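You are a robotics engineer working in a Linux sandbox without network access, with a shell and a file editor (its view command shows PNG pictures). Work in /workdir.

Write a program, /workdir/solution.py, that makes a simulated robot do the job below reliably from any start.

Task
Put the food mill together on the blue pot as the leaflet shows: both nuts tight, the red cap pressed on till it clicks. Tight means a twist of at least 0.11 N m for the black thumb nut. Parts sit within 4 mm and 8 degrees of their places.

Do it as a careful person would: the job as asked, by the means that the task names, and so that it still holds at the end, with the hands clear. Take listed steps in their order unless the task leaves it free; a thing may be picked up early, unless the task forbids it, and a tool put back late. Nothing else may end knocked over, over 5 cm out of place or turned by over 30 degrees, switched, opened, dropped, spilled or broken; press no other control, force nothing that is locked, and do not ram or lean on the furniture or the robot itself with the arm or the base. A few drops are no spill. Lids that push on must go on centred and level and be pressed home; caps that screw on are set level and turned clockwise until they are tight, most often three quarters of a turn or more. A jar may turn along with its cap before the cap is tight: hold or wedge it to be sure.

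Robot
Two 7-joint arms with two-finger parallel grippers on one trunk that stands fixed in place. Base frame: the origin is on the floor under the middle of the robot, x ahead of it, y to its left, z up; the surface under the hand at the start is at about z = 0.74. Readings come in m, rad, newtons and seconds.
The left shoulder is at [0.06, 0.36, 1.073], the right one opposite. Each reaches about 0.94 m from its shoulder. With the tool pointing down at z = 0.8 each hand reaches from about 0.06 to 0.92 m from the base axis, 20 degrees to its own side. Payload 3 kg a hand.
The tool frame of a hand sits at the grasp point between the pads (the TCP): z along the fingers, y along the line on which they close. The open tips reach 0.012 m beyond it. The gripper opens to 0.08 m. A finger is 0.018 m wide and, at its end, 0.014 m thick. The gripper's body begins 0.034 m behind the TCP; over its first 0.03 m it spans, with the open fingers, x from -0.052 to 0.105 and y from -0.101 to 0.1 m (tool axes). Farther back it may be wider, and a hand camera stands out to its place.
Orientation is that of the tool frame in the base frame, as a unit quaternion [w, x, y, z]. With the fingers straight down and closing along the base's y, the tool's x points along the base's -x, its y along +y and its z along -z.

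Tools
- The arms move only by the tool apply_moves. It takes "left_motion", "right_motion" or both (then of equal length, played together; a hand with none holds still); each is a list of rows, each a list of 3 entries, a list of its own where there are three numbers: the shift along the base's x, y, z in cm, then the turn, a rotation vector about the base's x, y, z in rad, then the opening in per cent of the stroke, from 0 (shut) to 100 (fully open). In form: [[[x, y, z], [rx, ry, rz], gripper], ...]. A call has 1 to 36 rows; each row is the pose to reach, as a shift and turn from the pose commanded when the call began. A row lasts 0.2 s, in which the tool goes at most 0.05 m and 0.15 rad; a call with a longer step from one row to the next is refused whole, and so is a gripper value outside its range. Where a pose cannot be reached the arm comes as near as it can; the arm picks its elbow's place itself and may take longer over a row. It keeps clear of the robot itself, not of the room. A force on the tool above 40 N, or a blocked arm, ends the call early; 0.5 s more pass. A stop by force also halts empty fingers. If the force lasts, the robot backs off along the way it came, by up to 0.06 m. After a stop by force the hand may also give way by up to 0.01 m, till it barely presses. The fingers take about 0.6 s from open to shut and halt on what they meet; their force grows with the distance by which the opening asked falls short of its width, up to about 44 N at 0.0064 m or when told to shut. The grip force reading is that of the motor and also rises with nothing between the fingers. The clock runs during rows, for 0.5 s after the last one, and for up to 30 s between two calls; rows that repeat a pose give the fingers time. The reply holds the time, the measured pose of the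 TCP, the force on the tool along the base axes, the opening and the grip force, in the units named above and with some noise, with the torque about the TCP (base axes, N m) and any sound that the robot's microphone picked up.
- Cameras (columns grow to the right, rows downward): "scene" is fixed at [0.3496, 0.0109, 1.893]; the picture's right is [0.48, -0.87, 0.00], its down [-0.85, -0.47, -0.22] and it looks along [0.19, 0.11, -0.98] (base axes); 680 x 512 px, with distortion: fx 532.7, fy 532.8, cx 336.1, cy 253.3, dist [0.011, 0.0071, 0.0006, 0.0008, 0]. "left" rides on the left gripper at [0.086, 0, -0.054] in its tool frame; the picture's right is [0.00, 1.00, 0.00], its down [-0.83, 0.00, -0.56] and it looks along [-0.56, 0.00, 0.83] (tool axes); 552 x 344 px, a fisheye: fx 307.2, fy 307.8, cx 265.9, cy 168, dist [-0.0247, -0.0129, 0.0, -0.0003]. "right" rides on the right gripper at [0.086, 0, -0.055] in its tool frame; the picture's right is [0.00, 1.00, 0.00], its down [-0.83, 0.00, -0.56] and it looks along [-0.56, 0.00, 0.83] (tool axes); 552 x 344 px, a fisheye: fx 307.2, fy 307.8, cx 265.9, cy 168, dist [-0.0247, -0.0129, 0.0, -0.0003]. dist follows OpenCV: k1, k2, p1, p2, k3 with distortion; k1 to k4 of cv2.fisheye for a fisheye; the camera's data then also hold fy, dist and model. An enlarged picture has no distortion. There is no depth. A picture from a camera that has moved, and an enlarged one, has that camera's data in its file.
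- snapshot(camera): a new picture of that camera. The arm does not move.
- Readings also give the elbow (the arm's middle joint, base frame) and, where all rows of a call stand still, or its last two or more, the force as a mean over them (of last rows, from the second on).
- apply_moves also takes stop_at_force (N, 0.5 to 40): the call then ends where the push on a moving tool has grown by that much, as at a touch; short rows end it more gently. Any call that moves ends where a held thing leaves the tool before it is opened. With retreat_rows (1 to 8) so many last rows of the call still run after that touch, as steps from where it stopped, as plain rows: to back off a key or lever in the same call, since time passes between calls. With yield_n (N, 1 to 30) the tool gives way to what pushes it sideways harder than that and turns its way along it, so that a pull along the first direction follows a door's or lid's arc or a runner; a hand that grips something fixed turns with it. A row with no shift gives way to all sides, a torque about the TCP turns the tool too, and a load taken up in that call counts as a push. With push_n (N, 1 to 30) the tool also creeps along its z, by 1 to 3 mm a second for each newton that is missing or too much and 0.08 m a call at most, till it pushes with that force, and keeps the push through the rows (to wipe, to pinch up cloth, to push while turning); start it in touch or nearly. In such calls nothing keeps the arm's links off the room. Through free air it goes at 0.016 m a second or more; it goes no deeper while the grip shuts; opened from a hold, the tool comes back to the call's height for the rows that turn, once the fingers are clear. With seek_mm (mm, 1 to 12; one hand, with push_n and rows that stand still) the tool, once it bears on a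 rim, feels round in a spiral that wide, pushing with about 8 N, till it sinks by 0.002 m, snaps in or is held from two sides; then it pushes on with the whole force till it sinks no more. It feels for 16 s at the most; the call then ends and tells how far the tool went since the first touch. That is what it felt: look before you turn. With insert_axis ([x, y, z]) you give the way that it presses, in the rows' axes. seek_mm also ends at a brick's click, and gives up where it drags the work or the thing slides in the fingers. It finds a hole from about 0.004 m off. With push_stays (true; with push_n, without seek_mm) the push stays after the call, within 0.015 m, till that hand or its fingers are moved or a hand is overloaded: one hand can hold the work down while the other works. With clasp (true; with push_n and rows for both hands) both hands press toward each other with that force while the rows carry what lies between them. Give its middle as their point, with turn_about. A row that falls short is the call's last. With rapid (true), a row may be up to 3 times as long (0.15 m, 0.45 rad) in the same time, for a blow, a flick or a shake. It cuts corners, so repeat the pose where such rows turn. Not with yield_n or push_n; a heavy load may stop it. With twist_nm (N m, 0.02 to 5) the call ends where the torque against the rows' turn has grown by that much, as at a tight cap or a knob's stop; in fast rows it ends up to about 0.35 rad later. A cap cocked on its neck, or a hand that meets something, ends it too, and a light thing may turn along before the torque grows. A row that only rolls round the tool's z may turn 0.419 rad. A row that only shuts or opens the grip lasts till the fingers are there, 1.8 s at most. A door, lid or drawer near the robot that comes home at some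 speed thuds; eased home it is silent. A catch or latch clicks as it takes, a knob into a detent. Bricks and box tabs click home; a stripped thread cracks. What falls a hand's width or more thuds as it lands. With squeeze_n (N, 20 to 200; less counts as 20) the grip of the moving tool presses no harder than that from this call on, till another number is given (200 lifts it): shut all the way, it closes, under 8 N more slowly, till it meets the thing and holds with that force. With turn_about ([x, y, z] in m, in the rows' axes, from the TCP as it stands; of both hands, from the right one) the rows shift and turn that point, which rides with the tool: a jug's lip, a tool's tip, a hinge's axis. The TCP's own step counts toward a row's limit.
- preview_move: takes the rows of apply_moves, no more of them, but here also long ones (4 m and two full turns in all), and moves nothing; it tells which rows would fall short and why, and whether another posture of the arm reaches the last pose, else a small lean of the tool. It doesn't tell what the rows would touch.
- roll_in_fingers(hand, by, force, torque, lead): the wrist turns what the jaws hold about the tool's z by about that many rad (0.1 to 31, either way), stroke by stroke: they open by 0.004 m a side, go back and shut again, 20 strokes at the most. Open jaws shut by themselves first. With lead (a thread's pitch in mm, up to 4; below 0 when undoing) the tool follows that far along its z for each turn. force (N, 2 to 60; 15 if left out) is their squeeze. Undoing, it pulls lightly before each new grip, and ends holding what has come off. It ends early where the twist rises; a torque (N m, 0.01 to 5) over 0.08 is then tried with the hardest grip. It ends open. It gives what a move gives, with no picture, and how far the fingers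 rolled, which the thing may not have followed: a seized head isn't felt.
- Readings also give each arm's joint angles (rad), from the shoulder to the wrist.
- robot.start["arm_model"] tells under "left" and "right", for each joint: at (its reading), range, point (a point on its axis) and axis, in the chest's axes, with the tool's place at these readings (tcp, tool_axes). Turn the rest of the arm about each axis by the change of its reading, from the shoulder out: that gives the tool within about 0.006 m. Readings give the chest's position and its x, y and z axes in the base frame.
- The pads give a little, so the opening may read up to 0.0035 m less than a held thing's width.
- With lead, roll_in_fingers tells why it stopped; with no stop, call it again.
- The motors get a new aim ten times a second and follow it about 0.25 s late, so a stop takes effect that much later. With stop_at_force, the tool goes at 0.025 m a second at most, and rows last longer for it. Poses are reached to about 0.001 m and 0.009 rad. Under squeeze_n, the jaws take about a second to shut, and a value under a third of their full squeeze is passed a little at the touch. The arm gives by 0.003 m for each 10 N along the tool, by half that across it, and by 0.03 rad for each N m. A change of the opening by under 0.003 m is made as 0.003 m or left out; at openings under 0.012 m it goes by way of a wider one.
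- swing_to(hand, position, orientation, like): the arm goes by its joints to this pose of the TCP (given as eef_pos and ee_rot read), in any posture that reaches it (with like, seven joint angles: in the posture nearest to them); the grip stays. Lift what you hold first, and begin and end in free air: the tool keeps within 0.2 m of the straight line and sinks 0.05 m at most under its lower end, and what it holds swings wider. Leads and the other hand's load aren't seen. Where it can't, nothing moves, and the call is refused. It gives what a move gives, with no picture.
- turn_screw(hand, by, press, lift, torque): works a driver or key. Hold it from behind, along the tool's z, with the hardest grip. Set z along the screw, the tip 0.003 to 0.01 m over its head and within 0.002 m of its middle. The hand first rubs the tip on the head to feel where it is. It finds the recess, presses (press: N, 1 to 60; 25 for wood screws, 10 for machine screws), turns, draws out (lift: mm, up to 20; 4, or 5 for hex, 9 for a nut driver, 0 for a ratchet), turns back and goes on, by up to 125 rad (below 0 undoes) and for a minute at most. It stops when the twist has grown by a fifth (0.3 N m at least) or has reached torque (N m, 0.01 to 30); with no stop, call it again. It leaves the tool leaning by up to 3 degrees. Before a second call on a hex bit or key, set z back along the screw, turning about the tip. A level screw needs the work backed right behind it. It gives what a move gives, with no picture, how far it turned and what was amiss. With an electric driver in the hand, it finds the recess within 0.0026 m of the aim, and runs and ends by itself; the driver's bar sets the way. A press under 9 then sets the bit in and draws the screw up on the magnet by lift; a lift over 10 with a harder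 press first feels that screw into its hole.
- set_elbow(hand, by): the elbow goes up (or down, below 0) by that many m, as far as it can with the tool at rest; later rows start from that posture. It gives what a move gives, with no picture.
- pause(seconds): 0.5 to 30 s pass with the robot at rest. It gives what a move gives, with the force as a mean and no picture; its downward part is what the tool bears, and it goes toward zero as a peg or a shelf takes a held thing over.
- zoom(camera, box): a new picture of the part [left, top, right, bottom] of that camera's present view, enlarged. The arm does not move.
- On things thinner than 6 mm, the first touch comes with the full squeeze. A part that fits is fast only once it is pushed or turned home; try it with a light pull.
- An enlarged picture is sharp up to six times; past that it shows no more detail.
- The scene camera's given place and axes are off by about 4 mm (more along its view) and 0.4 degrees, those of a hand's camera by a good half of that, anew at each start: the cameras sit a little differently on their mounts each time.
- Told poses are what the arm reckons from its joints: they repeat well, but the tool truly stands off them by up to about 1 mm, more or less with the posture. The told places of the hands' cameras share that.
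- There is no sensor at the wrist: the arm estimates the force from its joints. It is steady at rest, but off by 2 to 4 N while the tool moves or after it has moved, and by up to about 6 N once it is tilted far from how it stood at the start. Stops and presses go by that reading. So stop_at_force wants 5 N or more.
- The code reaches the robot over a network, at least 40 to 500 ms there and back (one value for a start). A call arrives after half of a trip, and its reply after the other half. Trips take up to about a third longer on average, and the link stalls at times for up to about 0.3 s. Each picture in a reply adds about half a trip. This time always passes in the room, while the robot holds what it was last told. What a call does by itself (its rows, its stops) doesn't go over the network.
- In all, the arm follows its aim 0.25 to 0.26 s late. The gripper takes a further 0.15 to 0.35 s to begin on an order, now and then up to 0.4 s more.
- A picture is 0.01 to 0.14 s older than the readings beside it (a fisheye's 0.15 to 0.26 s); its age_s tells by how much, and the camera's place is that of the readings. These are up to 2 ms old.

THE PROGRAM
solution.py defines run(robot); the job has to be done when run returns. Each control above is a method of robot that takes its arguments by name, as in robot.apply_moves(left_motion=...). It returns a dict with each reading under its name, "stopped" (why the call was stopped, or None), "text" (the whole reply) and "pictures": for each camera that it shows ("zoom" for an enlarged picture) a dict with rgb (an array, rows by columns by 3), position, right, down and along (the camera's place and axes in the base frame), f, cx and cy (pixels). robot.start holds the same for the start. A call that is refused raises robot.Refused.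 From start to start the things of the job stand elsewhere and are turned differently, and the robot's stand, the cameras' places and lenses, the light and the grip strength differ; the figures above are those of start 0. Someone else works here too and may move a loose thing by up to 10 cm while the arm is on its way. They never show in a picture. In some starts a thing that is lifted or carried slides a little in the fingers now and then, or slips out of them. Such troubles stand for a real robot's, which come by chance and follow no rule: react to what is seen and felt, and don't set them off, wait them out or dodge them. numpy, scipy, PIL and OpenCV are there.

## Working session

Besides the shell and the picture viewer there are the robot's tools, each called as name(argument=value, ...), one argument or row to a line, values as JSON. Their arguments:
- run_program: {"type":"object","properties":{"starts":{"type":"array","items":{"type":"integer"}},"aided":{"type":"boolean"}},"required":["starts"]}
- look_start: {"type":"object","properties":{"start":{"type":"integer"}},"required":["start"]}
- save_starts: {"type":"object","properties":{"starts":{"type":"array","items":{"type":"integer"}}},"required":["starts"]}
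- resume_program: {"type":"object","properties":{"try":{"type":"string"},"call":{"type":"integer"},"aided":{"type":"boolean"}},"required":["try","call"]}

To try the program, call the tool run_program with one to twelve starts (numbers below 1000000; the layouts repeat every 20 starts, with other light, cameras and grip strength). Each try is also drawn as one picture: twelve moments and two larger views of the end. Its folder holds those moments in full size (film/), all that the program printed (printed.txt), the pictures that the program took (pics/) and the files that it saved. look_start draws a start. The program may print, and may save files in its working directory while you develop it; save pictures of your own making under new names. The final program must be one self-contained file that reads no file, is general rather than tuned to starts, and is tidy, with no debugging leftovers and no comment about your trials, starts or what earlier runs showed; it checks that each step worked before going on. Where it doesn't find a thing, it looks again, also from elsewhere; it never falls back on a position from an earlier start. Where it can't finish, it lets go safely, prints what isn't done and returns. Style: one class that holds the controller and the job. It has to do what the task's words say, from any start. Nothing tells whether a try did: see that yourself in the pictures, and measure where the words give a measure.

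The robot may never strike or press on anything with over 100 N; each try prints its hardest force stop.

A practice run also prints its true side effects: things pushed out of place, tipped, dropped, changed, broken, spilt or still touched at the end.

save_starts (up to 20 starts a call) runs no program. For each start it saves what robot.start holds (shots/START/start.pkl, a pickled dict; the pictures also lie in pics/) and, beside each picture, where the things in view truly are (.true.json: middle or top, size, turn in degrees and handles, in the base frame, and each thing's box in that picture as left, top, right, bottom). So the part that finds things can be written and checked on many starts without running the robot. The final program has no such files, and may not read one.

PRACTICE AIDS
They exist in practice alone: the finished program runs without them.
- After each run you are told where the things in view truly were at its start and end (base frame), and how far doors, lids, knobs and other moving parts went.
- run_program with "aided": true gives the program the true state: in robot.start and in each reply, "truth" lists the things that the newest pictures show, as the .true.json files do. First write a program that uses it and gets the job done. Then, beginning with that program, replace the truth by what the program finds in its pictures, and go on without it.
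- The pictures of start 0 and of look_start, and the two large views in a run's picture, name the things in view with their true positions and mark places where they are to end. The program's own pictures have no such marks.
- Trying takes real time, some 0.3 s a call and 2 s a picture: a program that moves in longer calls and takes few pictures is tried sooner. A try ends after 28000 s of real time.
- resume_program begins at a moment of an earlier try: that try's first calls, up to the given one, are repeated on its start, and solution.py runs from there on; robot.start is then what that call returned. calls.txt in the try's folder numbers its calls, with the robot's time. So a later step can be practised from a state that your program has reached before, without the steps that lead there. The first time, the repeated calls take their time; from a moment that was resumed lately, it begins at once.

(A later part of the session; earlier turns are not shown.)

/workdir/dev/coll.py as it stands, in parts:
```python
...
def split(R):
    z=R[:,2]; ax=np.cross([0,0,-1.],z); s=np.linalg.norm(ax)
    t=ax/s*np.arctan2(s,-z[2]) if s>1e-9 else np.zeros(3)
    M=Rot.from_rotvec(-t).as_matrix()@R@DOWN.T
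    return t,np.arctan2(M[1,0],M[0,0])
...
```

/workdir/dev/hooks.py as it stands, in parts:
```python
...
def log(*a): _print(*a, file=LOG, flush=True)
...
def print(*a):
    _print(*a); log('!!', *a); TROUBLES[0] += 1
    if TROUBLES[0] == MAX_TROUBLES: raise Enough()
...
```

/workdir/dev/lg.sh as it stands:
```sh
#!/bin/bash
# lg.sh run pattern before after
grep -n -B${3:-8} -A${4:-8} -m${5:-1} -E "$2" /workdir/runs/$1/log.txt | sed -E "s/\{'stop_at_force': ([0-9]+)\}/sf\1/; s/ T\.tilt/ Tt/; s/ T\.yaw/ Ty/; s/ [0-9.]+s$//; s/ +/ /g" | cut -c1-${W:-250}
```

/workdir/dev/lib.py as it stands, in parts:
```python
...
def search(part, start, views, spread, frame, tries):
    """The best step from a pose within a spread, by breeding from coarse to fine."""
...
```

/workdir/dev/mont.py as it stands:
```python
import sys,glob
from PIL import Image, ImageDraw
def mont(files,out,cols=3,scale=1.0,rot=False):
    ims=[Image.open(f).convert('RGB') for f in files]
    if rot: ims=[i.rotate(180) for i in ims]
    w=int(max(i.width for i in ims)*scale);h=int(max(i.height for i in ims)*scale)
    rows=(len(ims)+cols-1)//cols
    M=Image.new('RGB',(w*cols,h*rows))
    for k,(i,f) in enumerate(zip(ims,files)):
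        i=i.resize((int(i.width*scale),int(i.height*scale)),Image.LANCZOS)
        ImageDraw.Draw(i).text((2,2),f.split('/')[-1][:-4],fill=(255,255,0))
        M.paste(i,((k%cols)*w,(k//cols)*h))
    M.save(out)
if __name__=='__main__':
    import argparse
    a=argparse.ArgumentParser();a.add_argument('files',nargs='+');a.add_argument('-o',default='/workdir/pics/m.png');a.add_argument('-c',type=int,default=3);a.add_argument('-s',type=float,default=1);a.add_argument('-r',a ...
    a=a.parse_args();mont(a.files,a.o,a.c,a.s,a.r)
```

run_program(
  starts=[80,82,83,84,87,88,89,90,93,96],
  aided=true,
)

```text
start 80: the program ran to its end; ended at 1391 s after 526 calls; force stops 0; side effects: none; picture: runs/033_start80/film.png
truly, at the start (base frame, m): blue enamel pot middle [0.603, 0.143, 0.78], turned 178.0 degrees; mill hopper middle [0.636, 0.442, 0.788], turned 72.0 degrees; sieve disc middle [0.608, -0.299, 0.754], turned -3.0 degrees; mill paddle middle [0.61, 0.016, 0.786], turned -84.0 degrees; spacer sleeve middle [0.449, 0.217, 0.754], turned 34.0 degrees; cross bar middle [0.396, 0.274, 0.744], turned -88.0 degrees; mill crank middle [0.564, -0.165, 0.771], turned 103.0 degrees; black thumb nut middle [0.601, -0.408, 0.748], turned -14.0 degrees; black thumb nut middle [0.499, -0.093, 0.756], turned 73.0 degrees; red spindle cap middle [0.458, -0.013, 0.757], turned -59.0 degrees; paddle board middle [0.59, -0.142, 0.752], turned -89.0 degrees; hopper board middle [0.591, 0.406, 0.744], turned -89.0 degrees; food mill leaflet middle [0.961, 0.135, 0.873], turned -97.0 degrees
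truly, at the end (base frame, m): blue enamel pot middle [0.59, 0.118, 0.78], turned -177.0 degrees; mill hopper middle [0.59, 0.119, 0.841], turned 49.0 degrees; sieve disc middle [0.59, 0.12, 0.812], turned 37.0 degrees; mill paddle middle [0.59, 0.119, 0.851], turned -132.0 degrees; spacer sleeve middle [0.591, 0.119, 0.845], turned -23.0 degrees; cross bar middle [0.59, 0.12, 0.864], turned -132.0 degrees; mill crank middle [0.613, 0.099, 0.891], turned -42.0 degrees; black thumb nut middle [0.525, 0.046, 0.876], turned -8.0 degrees; black thumb nut middle [0.654, 0.193, 0.876], turned 35.0 degrees; red spindle cap middle [0.591, 0.119, 0.891], turned -14.0 degrees
TEST rooms {'sleeve', 'nut 1'} drop disc
disc: the disc slipped out of the fingers
sleeve: the sleeve is no longer where it was
end t=1391.3 calls=526 cpu=133 real=1499

start 82: the program ran to its end; ended at 1266 s after 515 calls; force stops 0; side effects: none; picture: runs/033_start82/film.png
truly, at the start (base frame, m): blue enamel pot middle [0.562, 0.066, 0.78], turned 9.0 degrees; mill hopper middle [0.603, 0.318, 0.788], turned 90.0 degrees; sieve disc middle [0.668, -0.31, 0.757], turned 165.0 degrees; mill paddle middle [0.723, -0.007, 0.783], turned 81.0 degrees; spacer sleeve middle [0.432, 0.026, 0.754], turned 110.0 degrees; cross bar middle [0.445, 0.426, 0.752], turned 87.0 degrees; mill crank middle [0.543, -0.213, 0.771], turned -143.0 degrees; black thumb nut middle [0.537, -0.407, 0.748], turned -134.0 degrees; black thumb nut middle [0.436, -0.413, 0.748], turned 23.0 degrees; red spindle cap middle [0.511, -0.319, 0.757], turned -103.0 degrees; paddle board middle [0.58, -0.225, 0.752], turned -90.0 degrees
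truly, at the end (base frame, m): blue enamel pot middle [0.556, 0.036, 0.78], turned 11.0 degrees; mill hopper middle [0.555, 0.036, 0.841], turned 74.0 degrees; sieve disc middle [0.555, 0.037, 0.812], turned -141.0 degrees; mill paddle middle [0.556, 0.036, 0.851], turned 74.0 degrees; spacer sleeve middle [0.557, 0.036, 0.845], turned 29.0 degrees; cross bar middle [0.556, 0.037, 0.864], turned 74.0 degrees; mill crank middle [0.586, 0.027, 0.891], turned -16.0 degrees; black thumb nut middle [0.528, -0.058, 0.876], turned -117.0 degrees; black thumb nut middle [0.583, 0.131, 0.876], turned 90.0 degrees; red spindle cap middle [0.557, 0.036, 0.891], turned -60.0 degrees
TEST rooms {'disc', 'nut 2'} drop disc
disc: the disc slipped out of the fingers
nut 1: the nut 1 is no longer where it was
end t=1265.5 calls=515 cpu=115 real=1338

start 83: the program ran to its end; ended at 1287 s after 686 calls; force stops 0; side effects: none; picture: runs/033_start83/film.png
truly, at the start (base frame, m): blue enamel pot middle [0.595, 0.044, 0.78], turned 170.0 degrees; mill hopper middle [0.571, 0.424, 0.788], turned 68.0 degrees; sieve disc middle [0.684, -0.339, 0.756], turned 116.0 degrees; mill paddle middle [0.465, -0.125, 0.791], turned 115.0 degrees; spacer sleeve middle [0.795, -0.176, 0.754], turned -50.0 degrees; cross bar middle [0.4, 0.299, 0.752], turned -81.0 degrees; mill crank middle [0.506, -0.241, 0.771], turned 153.0 degrees; black thumb nut middle [0.566, -0.312, 0.756], turned -35.0 degrees; black thumb nut middle [0.391, 0.036, 0.748], turned -154.0 degrees; red spindle cap middle [0.502, -0.317, 0.757], turned -102.0 degrees; paddle board middle [0.53, -0.225, 0.752], turned -90.0 degrees; food mill leaflet middle [0.892, 0.102, 0.873], turned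 -81.0 degrees; hopper board middle [0.521, 0.381, 0.744], turned -85.0 degrees
truly, at the end (base frame, m): blue enamel pot middle [0.595, 0.044, 0.78], turned 170.0 degrees; mill hopper middle [0.595, 0.043, 0.841], turned 60.0 degrees; sieve disc middle [0.684, -0.339, 0.756], turned 116.0 degrees; mill paddle middle [0.465, -0.125, 0.791], turned 115.0 degrees; spacer sleeve middle [0.795, -0.176, 0.754], turned -50.0 degrees; cross bar middle [0.4, 0.299, 0.752], turned -81.0 degrees; mill crank middle [0.506, -0.241, 0.771], turned 153.0 degrees; black thumb nut middle [0.566, -0.312, 0.756], turned -35.0 degrees; black thumb nut middle [0.391, 0.036, 0.748], turned -154.0 degrees; red spindle cap middle [0.502, -0.317, 0.757], turned -102.0 degrees; hopper board middle [0.521, 0.381, 0.744], turned -85.0 degrees
TEST rooms {'bar', 'sleeve'} drop hopper
hopper: the hopper slipped out of the fingers
hopper: the pot is nowhere to be seen
hopper: the pot is nowhere to be seen
hopper: the pot is nowhere to be seen
hopper: the pot is nowhere to be seen
hopper: the pot is no longer where it was
hopper: the pot is no longer where it was
hopper: the pot is nowhere to be seen
FAILED hopper
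end t=1287.0 calls=686 cpu=151 real=1209

start 84: the program ran to its end; ended at 1273 s after 501 calls; force stops 0; side effects: none; picture: runs/033_start84/film.png
truly, at the start (base frame, m): blue enamel pot middle [0.614, 0.187, 0.78], turned 11.0 degrees; mill hopper middle [0.576, 0.504, 0.788], turned -79.0 degrees; sieve disc middle [0.61, -0.19, 0.757], turned -90.0 degrees; mill paddle middle [0.61, -0.06, 0.794], turned -90.0 degrees; spacer sleeve middle [0.671, -0.31, 0.754], turned 52.0 degrees; cross bar middle [0.419, 0.455, 0.752], turned -102.0 degrees; mill crank middle [0.505, -0.164, 0.771], turned -90.0 degrees; black thumb nut middle [0.385, 0.128, 0.748], turned 58.0 degrees; black thumb nut middle [0.459, -0.084, 0.756], turned 37.0 degrees; red spindle cap middle [0.412, -0.153, 0.757], turned -119.0 degrees; paddle board middle [0.53, -0.125, 0.752], turned -90.0 degrees; food mill leaflet middle [0.903, 0.202, 0.873], turned -85.0 degrees
truly, at the end (base frame, m): blue enamel pot middle [0.577, 0.192, 0.78], turned 14.0 degrees; mill hopper middle [0.578, 0.192, 0.841], turned -125.0 degrees; sieve disc middle [0.577, 0.191, 0.812], turned -33.0 degrees; mill paddle middle [0.578, 0.192, 0.851], turned -125.0 degrees; spacer sleeve middle [0.578, 0.191, 0.845], turned 33.0 degrees; cross bar middle [0.578, 0.192, 0.864], turned -124.0 degrees; mill crank middle [0.604, 0.174, 0.89], turned -35.0 degrees; black thumb nut middle [0.634, 0.273, 0.876], turned 57.0 degrees; black thumb nut middle [0.522, 0.112, 0.876], turned 26.0 degrees; red spindle cap middle [0.579, 0.191, 0.892], turned -42.0 degrees; hopper board middle [0.532, 0.495, 0.744], turned -79.0 degrees
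TEST rooms {'nut 2', 'sleeve'} drop cap
cap: the cap slipped out of the fingers
end t=1272.4 calls=501 cpu=120 real=1415

start 87: the program ran to its end; ended at 1744 s after 627 calls; force stops 0; side effects: none; picture: runs/033_start87/film.png
truly, at the start (base frame, m): blue enamel pot middle [0.524, 0.164, 0.78], turned 64.0 degrees; mill hopper middle [0.525, 0.435, 0.788], turned 69.0 degrees; sieve disc middle [0.557, -0.228, 0.757], turned -144.0 degrees; mill paddle middle [0.351, -0.3, 0.782], turned 69.0 degrees; spacer sleeve middle [0.37, -0.194, 0.762], turned 149.0 degrees; cross bar middle [0.335, 0.246, 0.749], turned -85.0 degrees; mill crank middle [0.479, -0.117, 0.771], turned 155.0 degrees; black thumb nut middle [0.387, 0.098, 0.748], turned -86.0 degrees; black thumb nut middle [0.525, -0.007, 0.756], turned -62.0 degrees; red spindle cap middle [0.305, -0.083, 0.757], turned -132.0 degrees; paddle board middle [0.453, -0.128, 0.752], turned -87.0 degrees; hopper board middle [0.468, 0.466, 0.744], turned -87.0 degrees; food mill leaflet middle [0.856, 0.19, 0.873], turned -84.0 degrees
truly, at the end (base frame, m): blue enamel pot middle [0.517, 0.128, 0.78], turned 65.0 degrees; mill hopper middle [0.516, 0.127, 0.841], turned 42.0 degrees; sieve disc middle [0.516, 0.129, 0.812], turned -99.0 degrees; mill paddle middle [0.517, 0.128, 0.851], turned 43.0 degrees; spacer sleeve middle [0.517, 0.129, 0.845], turned 153.0 degrees; cross bar middle [0.516, 0.128, 0.864], turned -138.0 degrees; mill crank middle [0.538, 0.106, 0.89], turned -48.0 degrees; black thumb nut middle [0.588, 0.194, 0.876], turned 176.0 degrees; black thumb nut middle [0.444, 0.061, 0.876], turned -84.0 degrees; red spindle cap middle [0.518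, 0.128, 0.892], turned -102.0 degrees; hopper board middle [0.468, 0.466, 0.744], turned -87.0 degrees
TEST rooms {'cap', 'bar'} drop sleeve
disc: the disc slipped out of the fingers
disc: the disc slipped out of the fingers
sleeve: the sleeve slipped out of the fingers
nut 2: the nut 2 is no longer where it was
crank: the crank slipped out of the fingers
end t=1743.3 calls=627 cpu=147 real=1749

start 88: the program ran to its end; ended at 1713 s after 737 calls; force stops 0; side effects: none; picture: runs/033_start88/film.png
truly, at the start (base frame, m): blue enamel pot middle [0.627, 0.224, 0.78], turned -16.0 degrees; mill hopper middle [0.683, 0.473, 0.788], turned -93.0 degrees; sieve disc middle [0.757, -0.195, 0.757], turned -173.0 degrees; mill paddle middle [0.772, -0.053, 0.791], turned 99.0 degrees; spacer sleeve middle [0.477, 0.138, 0.754], turned 121.0 degrees; cross bar middle [0.518, 0.586, 0.752], turned -69.0 degrees; mill crank middle [0.653, -0.039, 0.771], turned -102.0 degrees; black thumb nut middle [0.49, 0.188, 0.748], turned -172.0 degrees; black thumb nut middle [0.647, 0.05, 0.756], turned -27.0 degrees; red spindle cap middle [0.453, 0.037, 0.749], turned 101.0 degrees; paddle board middle [0.636, -0.079, 0.752], turned -92.0 degrees; hopper board middle [0.63, 0.513, 0.744], turned -89.0 degrees
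truly, at the end (base frame, m): blue enamel pot middle [0.638, 0.248, 0.78], turned -26.0 degrees; mill hopper middle [0.638, 0.248, 0.841], turned -116.0 degrees; sieve disc middle [0.638, 0.249, 0.812], turned -127.0 degrees; mill paddle middle [0.638, 0.249, 0.85], turned -115.0 degrees; spacer sleeve middle [0.638, 0.249, 0.845], turned -1.0 degrees; cross bar middle [0.637, 0.249, 0.864], turned -116.0 degrees; mill crank middle [0.666, 0.236, 0.891], turned -25.0 degrees; black thumb nut middle [0.681, 0.336, 0.876], turned 109.0 degrees; black thumb nut middle [0.594, 0.16, 0.876], turned -93.0 degrees; red spindle cap middle [0.638, 0.249, 0.891], turned 131.0 degrees; hopper board middle [0.63, 0.513, 0.744], turned -89.0 degrees
TEST rooms {'nut 1', 'disc'} drop nut 2
paddle: the paddle slipped out of the fingers
paddle: the paddle slipped out of the fingers
nut 2: the nut 2 slipped out of the fingers
nut 2: nut 2 doesn't bear on the bar
end t=1712.9 calls=737 cpu=172 real=1793

start 89: the program ran to its end; ended at 1671 s after 651 calls; force stops 0; side effects: none; picture: runs/033_start89/film.png
truly, at the start (base frame, m): blue enamel pot middle [0.663, 0.233, 0.78], turned -69.0 degrees; mill hopper middle [0.642, 0.589, 0.788], turned -9.0 degrees; sieve disc middle [0.696, -0.198, 0.755], turned 99.0 degrees; mill paddle middle [0.77, 0.072, 0.789], turned -1.0 degrees; spacer sleeve middle [0.564, -0.135, 0.762], turned -108.0 degrees; cross bar middle [0.586, 0.4, 0.749], turned -171.0 degrees; mill crank middle [0.606, -0.025, 0.771], turned 69.0 degrees; black thumb nut middle [0.5, -0.04, 0.756], turned 41.0 degrees; black thumb nut middle [0.526, 0.171, 0.748], turned -66.0 degrees; red spindle cap middle [0.488, -0.102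, 0.757], turned -36.0 degrees; paddle board middle [0.641, -0.041, 0.752], turned -96.0 degrees
truly, at the end (base frame, m): blue enamel pot middle [0.631, 0.216, 0.78], turned -80.0 degrees; mill hopper middle [0.63, 0.215, 0.841], turned -104.0 degrees; sieve disc middle [0.63, 0.214, 0.812], turned -83.0 degrees; mill paddle middle [0.63, 0.214, 0.851], turned 76.0 degrees; spacer sleeve middle [0.63, 0.213, 0.845], turned -174.0 degrees; cross bar middle [0.63, 0.215, 0.864], turned -104.0 degrees; mill crank middle [0.66, 0.207, 0.891], turned -14.0 degrees; black thumb nut middle [0.606, 0.12, 0.876], turned 63.0 degrees; black thumb nut middle [0.654, 0.31, 0.876], turned -162.0 degrees; red spindle cap middle [0.631, 0.214, 0.892], turned -6.0 degrees; hopper board middle [0.648, 0.552, 0.744], turned -86.0 degrees
TEST rooms {'crank', 'nut 1'} drop crank
sleeve: the sleeve is no longer where it was
crank: the crank slipped out of the fingers
end t=1671.1 calls=651 cpu=150 real=1673

start 90: the program ran to its end; ended at 1288 s after 562 calls; force stops 0; side effects: none; picture: runs/033_start90/film.png
truly, at the start (base frame, m): blue enamel pot middle [0.602, 0.101, 0.78], turned -39.0 degrees; mill hopper middle [0.585, 0.418, 0.788], turned -94.0 degrees; sieve disc middle [0.6, -0.284, 0.757], turned 92.0 degrees; mill paddle middle [0.582, -0.063, 0.79], turned -93.0 degrees; spacer sleeve middle [0.459, 0.082, 0.754], turned 77.0 degrees; cross bar middle [0.419, 0.393, 0.752], turned 84.0 degrees; mill crank middle [0.505, -0.214, 0.771], turned -90.0 degrees; black thumb nut middle [0.434, 0.019, 0.748], turned 160.0 degrees; black thumb nut middle [0.406, 0.11, 0.748], turned 87.0 degrees; red spindle cap middle [0.463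, -0.293, 0.757], turned 148.0 degrees; paddle board middle [0.53, -0.175, 0.752], turned -90.0 degrees; hopper board middle [0.541, 0.421, 0.744], turned -94.0 degrees; food mill leaflet middle [0.893, 0.119, 0.873], turned -99.0 degrees
truly, at the end (base frame, m): blue enamel pot middle [0.607, 0.111, 0.78], turned -50.0 degrees; mill hopper middle [0.608, 0.111, 0.841], turned -137.0 degrees; sieve disc middle [0.607, 0.111, 0.812], turned 146.0 degrees; mill paddle middle [0.608, 0.11, 0.851], turned -135.0 degrees; spacer sleeve middle [0.608, 0.11, 0.845], turned 135.0 degrees; cross bar middle [0.608, 0.111, 0.864], turned 43.0 degrees; mill crank middle [0.63, 0.089, 0.89], turned -45.0 degrees; black thumb nut middle [0.536, 0.044, 0.876], turned 161.0 degrees; black thumb nut middle [0.68, 0.178, 0.876], turned 26.0 degrees; red spindle cap middle [0.608, 0.109, 0.892], turned 178.0 degrees; hopper board middle [0.541, 0.421, 0.744], turned -94.0 degrees
TEST rooms {'sleeve', 'nut 1'} drop sleeve
sleeve: the sleeve is no longer where it was
sleeve: the sleeve slipped out of the fingers
end t=1288.4 calls=562 cpu=137 real=1395

start 93: the program ran to its end; ended at 1466 s after 768 calls; force stops 0; side effects: none; picture: runs/033_start93/film.png
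truly, at the start (base frame, m): blue enamel pot middle [0.66, 0.224, 0.78], turned -166.0 degrees; mill hopper middle [0.589, 0.491, 0.788], turned -89.0 degrees; sieve disc middle [0.726, -0.215, 0.757], turned 158.0 degrees; mill paddle middle [0.451, -0.082, 0.791], turned 94.0 degrees; spacer sleeve middle [0.532, 0.06, 0.754], turned 119.0 degrees; cross bar middle [0.44, 0.563, 0.752], turned -95.0 degrees; mill crank middle [0.558, -0.124, 0.771], turned -123.0 degrees; black thumb nut middle [0.463, 0.109, 0.748], turned 41.0 degrees; black thumb nut middle [0.491, 0.194, 0.748], turned -155.0 degrees; red spindle cap middle [0.508, -0.299, 0.749], turned 47.0 degrees; paddle board middle [0.58, -0.125, 0.752], turned -90.0 degrees; hopper board middle [0.544, 0.491, 0.744], turned -89.0 degrees; food mill leaflet middle [0.948, 0.203, 0.873], turned -104.0 degrees
truly, at the end (base frame, m): blue enamel pot middle [0.631, 0.208, 0.78], turned -173.0 degrees; mill hopper middle [0.631, 0.208, 0.841], turned -112.0 degrees; sieve disc middle [0.631, 0.207, 0.812], turned -165.0 degrees; mill paddle middle [0.567, 0.421, 0.769], turned 3.0 degrees; spacer sleeve middle [0.532, 0.06, 0.754], turned 119.0 degrees; cross bar middle [0.44, 0.563, 0.752], turned -95.0 degrees; mill crank middle [0.558, -0.124, 0.771], turned -123.0 degrees; black thumb nut middle [0.463, 0.109, 0.748], turned 41.0 degrees; black thumb nut middle [0.491, 0.194, 0.748], turned -155.0 degrees; red spindle cap middle [0.508, -0.299, 0.749], turned 47.0 degrees; hopper board middle [0.544, 0.491, 0.744], turned -89.0 degrees
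TEST rooms {'nut 1', 'paddle'} drop crank
hopper: the hopper doesn't lie in the fingers as it should
paddle: the paddle doesn't lie in the fingers as it should
paddle: the paddle doesn't lie in the fingers as it should
paddle: the paddle is nowhere to be seen
paddle: the paddle is nowhere to be seen
paddle: the paddle is nowhere to be seen
paddle: the paddle is nowhere to be seen
paddle: the paddle is nowhere to be seen
paddle: the paddle is nowhere to be seen
FAILED paddle
end t=1466.0 calls=768 cpu=183 real=1363

start 96: the program ran to its end; ended at 1793 s after 719 calls; force stops 0; side effects: none; picture: runs/033_start96/film.png
truly, at the start (base frame, m): blue enamel pot middle [0.56, 0.238, 0.78], turned -101.0 degrees; mill hopper middle [0.588, 0.538, 0.788], turned -89.0 degrees; sieve disc middle [0.686, -0.223, 0.757], turned 177.0 degrees; mill paddle middle [0.518, -0.264, 0.785], turned 102.0 degrees; spacer sleeve middle [0.484, 0.02, 0.762], turned 1.0 degrees; cross bar middle [0.438, 0.264, 0.744], turned 92.0 degrees; mill crank middle [0.508, -0.107, 0.771], turned -24.0 degrees; black thumb nut middle [0.677, 0.089, 0.748], turned 147.0 degrees; black thumb nut middle [0.416, -0.272, 0.748], turned 89.0 degrees; red spindle cap middle [0.471, -0.157, 0.757], turned 89.0 degrees; paddle board middle [0.541, -0.095, 0.752], turned -91.0 degrees; food mill leaflet middle [0.82, 0.212, 0.873], turned -87.0 degrees; hopper board middle [0.543, 0.537, 0.744], turned -89.0 degrees
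truly, at the end (base frame, m): blue enamel pot middle [0.535, 0.195, 0.78], turned -110.0 degrees; mill hopper middle [0.535, 0.195, 0.841], turned -142.0 degrees; sieve disc middle [0.534, 0.194, 0.812], turned -150.0 degrees; mill paddle middle [0.534, 0.194, 0.851], turned 39.0 degrees; spacer sleeve middle [0.533, 0.194, 0.845], turned -21.0 degrees; cross bar middle [0.534, 0.194, 0.864], turned 38.0 degrees; mill crank middle [0.514, 0.218, 0.891], turned 129.0 degrees; black thumb nut middle [0.458, 0.134, 0.876], turned 39.0 degrees; red spindle cap middle [0.533, 0.195, 0.892], turned 105.0 degrees; hopper board middle [0.543, 0.537, 0.744], turned -89.0 degrees
TEST rooms {'cap', 'bar'} drop nut 2
bar: the bar is no longer where it was
nut 2: the nut 2 slipped out of the fingers
crank: the crank won't go into its place
end t=1792.7 calls=719 cpu=145 real=1835
```

```bash
cd /workdir && grep -h ROOM runs/033_start*/log.txt | sed -E 's/ +/ /g' | cut -c1-200; W=190 dev/lg.sh 033_start93 "hopper doesn't lie" 12 8;  W=190 dev/lg.sh 033_start93 "paddle doesn't lie" 14 40
```

```text
ROOM sleeve 57 [-18.4 -31.2] {'pot': ([0.589, 0.117, 0.78], 0), 'hopper': ([0.588, 0.116, 0.841], 0), 'disc': ([0.588, 0.116, 0.812], 0)}
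ROOM nut 1 182 [-14.2 -29. ] {'pot': ([0.59, 0.119, 0.78], 0), 'hopper': ([0.591, 0.119, 0.841], 0), 'disc': ([0.592, 0.12, 0.812], 0)}
ROOM disc 103 [ 5.2 -34.1] {'pot': ([0.567, 0.041, 0.78], 0), 'hopper': ([0.567, 0.039, 0.841], 0), 'disc': ([0.668, -0.31, 0.757], 0)}
ROOM nut 2 74 [ -8.2 -36.8] {'pot': ([0.556, 0.036, 0.78], 0), 'hopper': ([0.555, 0.036, 0.841], 0), 'disc': ([0.554, 0.036, 0.812], 0)}
ROOM sleeve 231 [21.3 26.8] {'pot': ([0.632, 0.214, 0.78], 0), 'hopper': ([0.633, 0.216, 0.841], 0), 'disc': ([0.633, 0.214, 0.812], 0)}
ROOM nut 2 348 [-35.7 7. ] {'pot': ([0.577, 0.193, 0.78], 0), 'hopper': ([0.577, 0.193, 0.841], 0), 'disc': ([0.576, 0.192, 0.812], 0)}
ROOM bar 125 [ 20.7 -29.5] {'pot': ([0.545, 0.135, 0.78], 0), 'hopper': ([0.545, 0.135, 0.841], 0), 'disc': ([0.546, 0.135, 0.812], 0)}
ROOM cap 66 [-12.6 -35.6] {'pot': ([0.517, 0.128, 0.78], 0), 'hopper': ([0.516, 0.127, 0.841], 0), 'disc': ([0.516, 0.129, 0.812], 0)}
ROOM disc 292 [-13. 33.3] {'pot': ([0.622, 0.249, 0.78], 0), 'hopper': ([0.622, 0.25, 0.841], 0), 'disc': ([0.757, -0.195, 0.757], 0)}
ROOM nut 1 141 [21.4 -5.1] {'pot': ([0.638, 0.248, 0.78], 0), 'hopper': ([0.637, 0.249, 0.841], 0), 'disc': ([0.637, 0.25, 0.812], 0)}
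ROOM nut 1 294 [-13.8 31.1] {'pot': ([0.65, 0.232, 0.78], 0), 'hopper': ([0.65, 0.231, 0.841], 0), 'disc': ([0.649, 0.229, 0.812], 0)}
ROOM crank 343 [-34.5 12. ] {'pot': ([0.631, 0.216, 0.78], 0), 'hopper': ([0.63, 0.215, 0.841], 0), 'disc': ([0.63, 0.214, 0.812], 0)}
ROOM sleeve 158 [ 33.8 -13.3] {'pot': ([0.609, 0.11, 0.78], 0), 'hopper': ([0.609, 0.11, 0.841], 0), 'disc': ([0.607, 0.111, 0.812], 0)}
ROOM nut 1 169 [35.7 -8.5] {'pot': ([0.607, 0.112, 0.78], 0), 'hopper': ([0.607, 0.112, 0.841], 0), 'disc': ([0.607, 0.112, 0.812], 0)}
ROOM paddle 359 [-36.3 -0.7] {'pot': ([0.631, 0.208, 0.78], 0), 'hopper': ([0.63, 0.208, 0.841], 0), 'disc': ([0.63, 0.208, 0.812], 0)}
ROOM bar 288 [-9.2 31.5] {'pot': ([0.551, 0.24, 0.78], 0), 'hopper': ([0.552, 0.238, 0.841], 0), 'disc': ([0.553, 0.237, 0.812], 0)}
ROOM cap 39 [-27.6 -19.8] {'pot': ([0.535, 0.195, 0.78], 0), 'hopper': ([0.535, 0.195, 0.841], 0), 'disc': ([0.534, 0.194, 0.812], 0)}
6- fit3 #40 pot q=1.00 at [661.5 224.2 739.5] moved [ 1.5 0.2 -0.5] tilt 0.6 yaw -0.0 err [ 1.1 0.2 -0.5] Tt 0 Ty -166.0
7-install #40 t=68.6 cpu=10 hopper J [[0.099, 0.337, 0.192], [-0.127, -0.504, -0.564]]
8- fit4 #44 hopper q=0.98 at [590.4 491.5 747.7] moved [ 0.4 1.5 -0.3] tilt 0.4 yaw 90.6 err [1.2 0.4 0.2] Tt 0 Ty -89.0
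9-plan_fitting #44 t=76.3 cpu=11 hopper
10- -> left pitch/yaw at pick [ 23.6 -23.1 0. ] -44 goal 77
11-pick #44 t=76.3 cpu=12 hopper left
12- fit5 #46 hopper q=0.92 at [589.3 491.2 748. ] moved [-1.2 -0.3 0.2] tilt 0.3 yaw 90.7 err [0.1 0.4 0.5] Tt 0 Ty -89.0
13- #48 t=87.5 l [533.2 434.4 799.6] w 0.0199 F [2.2, 0.6, 0.2] M [0.02, 0.2, 0.03] sf8 
14-line_up #50 t=91.3 cpu=12 1.3487743610770127 J [[-0.068, 0.164, -0.087], [-0.127, -0.504, -0.564]]
15- fit6 #52 hopper q=0.27 at [687.1 237.7 848.7] moved [ 0.7 -2.3 -1.9] tilt 2.4 yaw 74.0 err [ 19.9 -29.9 14.1] Tt 22 Ty -85.0
16- fit7 #52 hopper q=0.32 at [691.3 237. 846.8] moved [ 4.9 -3. -3.8] tilt 2.8 yaw 73.5 err [ 24. -30.8 12.3] Tt 22 Ty -85.0
17- fit8 #52 hopper q=0.36 at [671.8 263.6 855. ] moved [-14.6 23.6 4.4] tilt 10.6 yaw 86.5 err [ 6.6 -9.3 19.8] Tt 22 Ty -85.0
18:!! hopper: the hopper doesn't lie in the fingers as it should
19-recover #52 t=94.8 cpu=13
20-set_down #52 t=94.8 cpu=13
21- #54 t=101.0 l [403.8 262.6 808.4] w 0.004 F [-0.4, -1.9, 0.8] M [0.07, -0.05, -0.06] sf6 STOP stopped in row 7 (left hand): the force on the tool changed by as much as was as
22-release #54 t=101.0 cpu=13
23-find_mill #56 t=104.3 cpu=13
24- fit9 #60 pot q=0.14 at [663.5 218.4 744.6] moved [ 2. -5.8 5.1] tilt 3.3 yaw 0.0 err [-3. 8.2 4.5] Tt 0 Ty -168.0
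25- fit10 #60 pot q=0.38 at [667.2 218.5 742.3] moved [ 5.7 -5.7 2.8] tilt 4.4 yaw -0.0 err [1.6 3.5 2.2] Tt 0 Ty -168.0
26- fit11 #64 pot q=0.20 at [663.8 218.1 744.8] moved [ 2.3 -6.1 5.3] tilt 3.1 yaw 0.0 err [-0.5 8.2 4.8] Tt 0 Ty -168.0
93- fit44 #191 paddle q=0.31 at [448.5 -76.3 754.5] moved [-3.5 5.7 6.5] tilt 3.5 yaw 90.0 err [ 4.9 -6.2 8.4] Tt 21 Ty 93.0
94-survey #191 t=392.5 cpu=45 0.03
95- {'pot': [631.0, 209.0, 740.0], 'hopper': [631.0, 208.0, 800.0], 'disc': [632.0, 208.0, 803.0], 'leaflet': [856.0, 224.0, 740.0], 'bar': [440.0, 562.0, 748.0], 'crank': [574.0, -100.0, 74
96- fit45 #228 paddle q=0.49 at [449.6 -78.7 746.9] moved [-0.4 1.3 4.9] tilt 16.1 yaw 96.0 err [ 0.6 -1. -0.8] Tt 21 Ty 93.0
97- fit46 #228 paddle q=0.91 at [450.5 -80.5 747.7] moved [ 0.5 -0.5 5.7] tilt 20.8 yaw 95.6 err [-0. 0.2 -1.2] Tt 21 Ty 93.0
98-plan_fitting #228 t=461.1 cpu=54 paddle
99- -> left pitch/yaw at pick [-17.3 -11.6 0. ] -116 goal 74
100-pick #228 t=461.1 cpu=55 paddle left
101- fit47 #232 paddle q=0.97 at [450.4 -81.3 748.6] moved [-0.1 -0.8 1. ] tilt 21.0 yaw 95.3 err [-0.1 -0.4 -0.2] Tt 21 Ty 93.0
102- #234 t=479.7 l [438.1 -66.6 802.5] w 0.025 F [0.3, -1.2, 0.3] M [-0.07, 0.06, 0.01] sf8 
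103-line_up #236 t=483.7 cpu=56 1.293 J [[0.689, 0.325, 0.162], [-0.073, -0.527, -0.616]]
104- fit48 #238 paddle q=0.18 at [656.7 182.8 896.2] moved [ 0.5 0.2 -0.3] tilt 0.3 yaw 70.5 err [-5.6 -5.3 18.2] Tt 13 Ty 89.0
105- fit49 #238 paddle q=0.32 at [660.6 186.4 889.8] moved [ 4.5 3.9 -6.7] tilt 0.3 yaw 74.3 err [-1.5 -1.7 11.8] Tt 13 Ty 89.0
106- fit50 #238 paddle q=0.36 at [668.2 194. 892.2] moved [12. 11.5 -4.3] tilt 14.4 yaw 70.4 err [-1.3 -1.6 12.8] Tt 13 Ty 89.0
107:!! paddle: the paddle doesn't lie in the fingers as it should
108-recover #238 t=488.4 cpu=56
109-set_down #238 t=488.4 cpu=56
110- #240 t=494.3 l [448.4 294.8 816.2] w 0.009 F [-0.9, -2.0, -0.8] M [0.08, 0.06, -0.08] sf6 STOP stopped in row 4 (left hand): the force on the tool changed by as much as was as
111-release #240 t=494.3 cpu=57
112-find_mill #242 t=497.3 cpu=57
113- fit51 #246 hopper q=0.97 at [630.9 207.7 799.8] moved [ 0. -0.7 -0.3] tilt 0.2 yaw 73.6 err [ 0.8 -0.3 -0.7] Tt 0 Ty -106.0
114-install #246 t=505.6 cpu=57 paddle J [[0.375, 0.155, -0.059], [-0.073, -0.525, -0.616]]
115- fit52 #250 paddle q=0.27 at [459.2 284.1 755.9] moved [-1.3 4.1 -6.3] tilt 17.4 yaw 107.6 err [-6.9 6.4 14.9] Tt 12 Ty 111.0
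116- fit53 #250 paddle q=0.35 at [462.4 286.4 752.2] moved [ 1.9 6.5 -10.1] tilt 7.4 yaw 108.3 err [ 0.3 2.6 12.8] Tt 12 Ty 111.0
117- fit54 #254 paddle q=0.24 at [466.1 285. 757.8] moved [ 5.6 5.1 -4.4] tilt 19.6 yaw 107.8 err [-3.6 6.6 16.3] Tt 12 Ty 111.0
118- fit55 #254 paddle q=0.40 at [466. 285.6 751.4] moved [ 5.5 5.7 -10.9] tilt 11.5 yaw 111.8 err [-1.1 1.4 11.5] Tt 12 Ty 111.0
119-survey #254 t=521.9 cpu=60 0.03
120- {'pot': [631.0, 208.0, 740.0], 'hopper': [631.0, 208.0, 800.0], 'disc': [632.0, 208.0, 803.0], 'leaflet': [856.0, 224.0, 740.0], 'bar': [440.0, 562.0, 748.0], 'crank': [574.0, -100.0, 7
121- fit56 #290 paddle q=0.94 at [468.2 284.1 740.1] moved [ 0.2 0.1 -1.9] tilt 12.1 yaw 111.3 err [1.1 0.5 0.2] Tt 12 Ty 111.0
122- fit57 #290 paddle q=0.94 at [468.2 284.1 740.1] moved [ 0.2 0.1 -1.9] tilt 12.1 yaw 111.3 err [1.1 0.5 0.2] Tt 12 Ty 111.0
123-plan_fitting #290 t=584.0 cpu=69 paddle
124- -> left pitch/yaw at pick [-7.3 -9.6 0. ] -38 goal 74
125-pick #290 t=584.0 cpu=71 paddle left
126- fit58 #292 paddle q=0.94 at [467.2 283.5 740.2] moved [-1. -0.6 0. ] tilt 11.9 yaw 111.4 err [0.2 0. 0.2] Tt 12 Ty 111.0
127- #294 t=596.9 l [459.8 289.5 796.4] w 0.025 F [-0.3, -1.8, -0.2] M [0.01, -0.06, 0.0] sf8 
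128-line_up #296 t=600.6 cpu=72 1.285 J [[0.161, 0.017, 0.086], [-0.002, -0.548, -0.677]]
129- fit59 #298 paddle q=0.18 at [667.2 217.9 896.5] moved [1. 0.1 0.2] tilt 0.1 yaw 71.5 err [ 10.3 -31.1 -4.5] Tt 88 Ty 101.0
130- fit60 #298 paddle q=0.19 at [668.7 212.5 891.3] moved [ 2.5 -5.2 -5. ] tilt 0.1 yaw 75.6 err [ 11.8 -36.4 -9.7] Tt 88 Ty 101.0
131- fit61 #298 paddle q=0.22 at [671. 207.4 890.6] moved [ 4.7 -10.4 -5.8] tilt 13.7 yaw 77.0 err [ 10.6 -32. -11.6] Tt 88 Ty 101.0
132-!! paddle: the paddle doesn't lie in the fingers as it should
133-recover #298 t=604.4 cpu=72
134-set_down #298 t=604.4 cpu=72
135- #300 t=614.3 l [532.2 405.6 794.7] w 0.0065 F [2.2, -2.3, 1.9] M [0.1, 0.18, -0.01] sf6 
136-release #300 t=614.3 cpu=73
137-find_mill #302 t=617.6 cpu=73
138- fit62 #306 hopper q=0.97 at [632.5 207.4 800. ] moved [ 1.6 -0.2 0.2] tilt 0.3 yaw 68.2 err [ 1.4 -0.5 -0.5] Tt 0 Ty -112.0
139-install #306 t=624.2 cpu=73 paddle J [[0.241, 0.155, 0.082], [-0.002, -0.548, -0.675]]
140- fit63 #310 paddle q=0.17 at [543.6 397. 741.6] moved [ 4.5 -2.7 3.2] tilt 11.9 yaw 114.6 err [-29.7 -17.7 14.7] Tt 116 Ty 3.0
141- fit64 #310 paddle q=0.20 at [550.7 388.1 748.6] moved [ 11.6 -11.7 10.2] tilt 21.7 yaw 115.1 err [-24.3 -19.3 19.5] Tt 116 Ty 3.0
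142- fit65 #314 paddle q=0.11 at [543.4 400.1 735.1] moved [ 4.3 0.4 -3.3] tilt 13.4 yaw 97.7 err [-32.4 -16.2 7.9] Tt 116 Ty 3.0
143- fit66 #314 paddle q=0.17 at [547.7 381.7 742.1] moved [ 8.6 -18. 3.8] tilt 26.8 yaw 122.6 err [-24.5 -20.6 11.5] Tt 116 Ty 3.0
144-survey #314 t=640.9 cpu=76 0.03
145- #329 t=667.3 r [ 360.3 -630.2 1060.1] w 0.08 F [0.1, -0.5, 0.5] M [0.17, -0.07, 0.07] {'hand': 'right', 'position': [0.36, -0.63, 1.06], 'orientation': [0.0, 0.0, 1.0, 0.0], 'like': [-0
146- {'pot': [633.0, 208.0, 740.0], 'hopper': [633.0, 207.0, 800.0], 'disc': [633.0, 207.0, 803.0], 'leaflet': [856.0, 224.0, 740.0], 'bar': [440.0, 562.0, 748.0], 'crank': [574.0, -100.0, 7
147-survey #347 t=690.8 cpu=83 -0.03
```

```bash
cd /workdir && python3 dev/mont.py runs/033_start93/fit008_hopper.jpg runs/033_start93/fit050_paddle.jpg runs/033_start93/fit061_paddle.jpg runs/033_start93/fit064_paddle.jpg -c 2 -s 0.6; cat dev/slides.py; sed -n '235,238p;295,298p' runs/033_start93/calls.txt; python3 dev/slides.py 2>&1 | tail -30
```

```text
import sys,glob,re,numpy as np
for f in sorted(glob.glob(f'/workdir/runs/{sys.argv[1]}_start*/log.txt')):
    L=open(f).read().split('\n'); out=[]
    for i,l in enumerate(L):
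        if l.startswith('line_up'):
            F=[k for k in L[i+1:i+4] if k.startswith('  fit')]
            if len(F)<3: continue
            k=max(F,key=lambda k:float(re.search(r'q=([\d.]+)',k)[1])); mv=np.array(re.search(r'moved \[([^\]]*)\]',k)[1].split(),float)
            if np.linalg.norm(mv)>1.8: out.append((k.split()[2],mv.tolist()))
    print(f.split('/')[-2],open(f).read().count('left the tool'),out)
235 481.4 s apply_moves
236 483.7 s apply_moves
237 488.4 s apply_moves
238 488.8 s zoom
295 598.4 s apply_moves
296 600.6 s apply_moves
297 604.4 s apply_moves
298 604.9 s zoom
Traceback (most recent call last):
  File "/workdir/dev/slides.py", line 2, in <module>
    for f in sorted(glob.glob(f'/workdir/runs/{sys.argv[1]}_start*/log.txt')):
                                               ~~~~~~~~^^^
IndexError: list index out of range
```

View /workdir/pics/m.png

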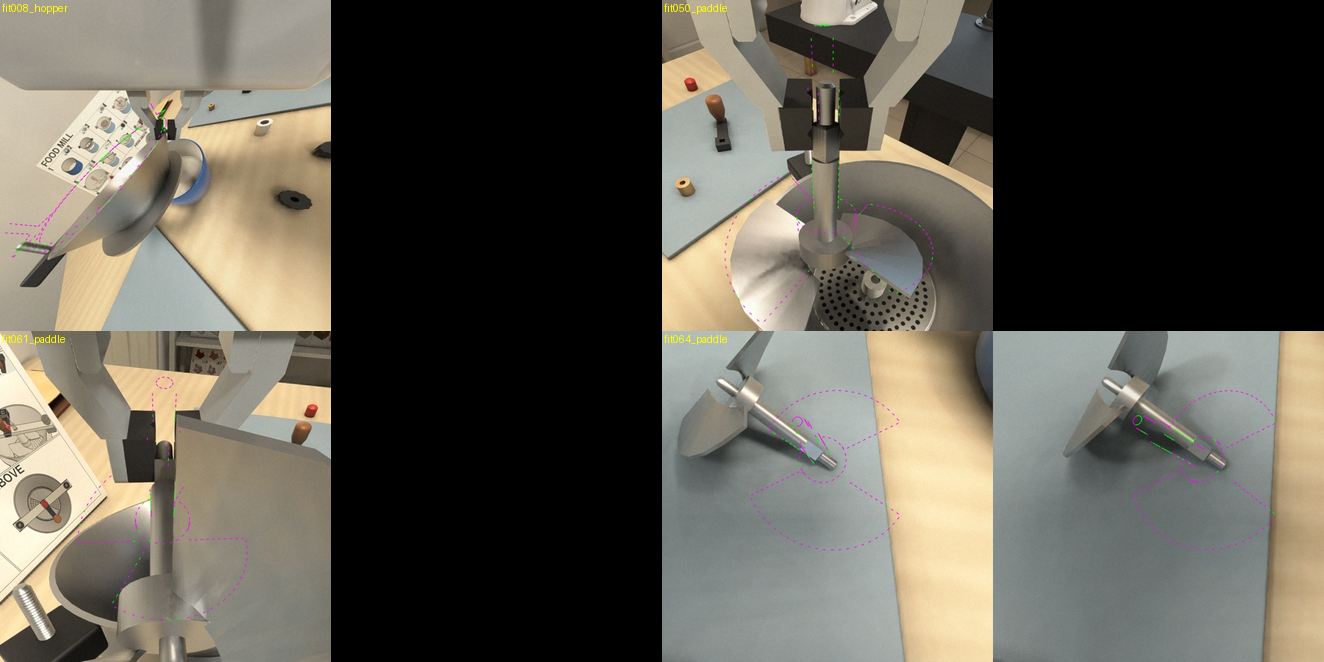

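```bash
cd /workdir && cat > dev/slides.py <<'E'
import sys,glob,re,numpy as np
for f in sorted(glob.glob(f'/workdir/runs/{sys.argv[1]}_start*/log.txt')):
    L=open(f).read().split('\n'); out=[]; n=0
    for i,l in enumerate(L):
        if l.startswith('line_up'):
            F=[k for k in L[i+1:i+4] if k.startswith('  fit')]; n+=1
            if len(F)<3: continue
            k=max(F,key=lambda k:float(re.search(r'q=([\d.]+)',k)[1])); mv=np.array(re.search(r'moved \[([^\]]*)\]',k)[1].split(),float); q=float(re.search(r'q=([\d.]+)',k)[1])
            tt=re.search(r'T.tilt (\d+)',k)
            if np.linalg.norm(mv)>2.5 or q<.55: out.append((k.split()[2],mv.round().tolist(),q,tt and tt[1]))
    if out or 'left the tool' in open(f).read(): print(f.split('/')[-2],n,'slips',open(f).read().count('left the tool'),out)
E
python3 dev/slides.py '0[23]?'
```

```text
023_start0 9 slips 0 [('hopper', [-1.0, 2.0, 1.0], 0.84, '2')]
023_start10 7 slips 0 [('hopper', [2.0, -2.0, 2.0], 0.91, '2')]
023_start11 10 slips 1 [('hopper', [-2.0, 2.0, 1.0], 0.82, '2'), ('crank', [-4.0, 2.0, 3.0], 0.85, '2')]
023_start3 10 slips 2 [('hopper', [2.0, -2.0, 2.0], 0.92, '2')]
023_start6 7 slips 0 [('hopper', [1.0, -2.0, 2.0], 0.89, '1'), ('nut', [0.0, 0.0, -2.0], 0.89, '0')]
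023_start7 9 slips 0 [('hopper', [0.0, -2.0, 2.0], 0.87, '2'), ('bar', [1.0, 0.0, -2.0], 0.95, '3')]
024_start1 9 slips 0 [('hopper', [-2.0, 2.0, 1.0], 0.88, '1')]
024_start13 9 slips 1 [('nut', [1.0, -1.0, -2.0], 0.9, '0')]
024_start14 9 slips 0 [('cap', [-1.0, 1.0, -2.0], 0.93, '1')]
024_start16 4 slips 0 [('hopper', [1.0, -2.0, 2.0], 0.9, '2')]
024_start18 10 slips 2 [('hopper', [-2.0, 2.0, 1.0], 0.87, '1')]
024_start6 9 slips 1 [('hopper', [2.0, -2.0, 2.0], 0.88, '2'), ('nut', [-0.0, 1.0, -5.0], 0.9, '0')]
024_start9 7 slips 2 []
026_start16 9 slips 0 [('hopper', [2.0, -2.0, 1.0], 0.87, '2')]
026_start18 9 slips 0 [('hopper', [-1.0, 2.0, 1.0], 0.88, '1'), ('bar', [-0.0, 0.0, -3.0], 0.99, '1')]
026_start26 9 slips 0 [('hopper', [1.0, -2.0, 1.0], 0.9, '1')]
026_start31 10 slips 0 [('hopper', [-2.0, 2.0, 2.0], 0.79, '2')]
026_start4 9 slips 0 [('hopper', [2.0, -2.0, 1.0], 0.9, '2')]
029_start45 0 slips 1 []
030_start60 9 slips 0 [('hopper', [-1.0, 3.0, 1.0], 0.9, '2')]
030_start61 9 slips 1 [('hopper', [-2.0, 2.0, 1.0], 0.85, '2')]
030_start62 9 slips 0 [('crank', [2.0, -1.0, -2.0], 0.83, '3')]
030_start63 9 slips 0 [('hopper', [2.0, -2.0, 1.0], 0.93, '1')]
030_start65 9 slips 0 [('hopper', [-2.0, 2.0, 1.0], 0.89, '2')]
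030_start66 9 slips 0 [('hopper', [1.0, -2.0, 1.0], 0.92, '1')]
030_start67 9 slips 1 [('hopper', [-1.0, 2.0, 1.0], 0.81, '2'), ('bar', [-1.0, -1.0, -2.0], 0.82, '3')]
030_start70 9 slips 0 [('hopper', [1.0, -3.0, 1.0], 0.85, '2')]
030_start71 3 slips 2 [('hopper', [-2.0, 2.0, 1.0], 0.89, '2')]
030_start72 9 slips 0 [('paddle', [2.0, 0.0, -5.0], 0.97, '2')]
030_start74 9 slips 0 [('hopper', [-2.0, 0.0, 2.0], 0.84, '1'), ('crank', [2.0, -2.0, -2.0], 0.86, '0')]
033_start80 9 slips 0 [('hopper', [-1.0, 3.0, 1.0], 0.87, '2')]
033_start82 9 slips 0 [('hopper', [0.0, 2.0, 2.0], 0.95, '2')]
033_start83 3 slips 0 [('hopper', [2.0, -2.0, 1.0], 0.86, '1')]
033_start84 10 slips 0 [('hopper', [1.0, -2.0, 1.0], 0.89, '2')]
033_start87 10 slips 3 [('hopper', [1.0, -2.0, 1.0], 0.88, '1'), ('nut', [0.0, -1.0, -3.0], 0.87, '0')]
033_start88 11 slips 2 []
033_start90 9 slips 0 [('hopper', [2.0, -2.0, 1.0], 0.88, '1')]
033_start93 5 slips 0 [('hopper', [-15.0, 24.0, 4.0], 0.36, '22'), ('paddle', [12.0, 12.0, -4.0], 0.36, '13'), ('paddle', [5.0, -10.0, -6.0], 0.22, '88')]
033_start96 11 slips 0 [('crank', [2.0, -2.0, -1.0], 0.85, '0')]
```

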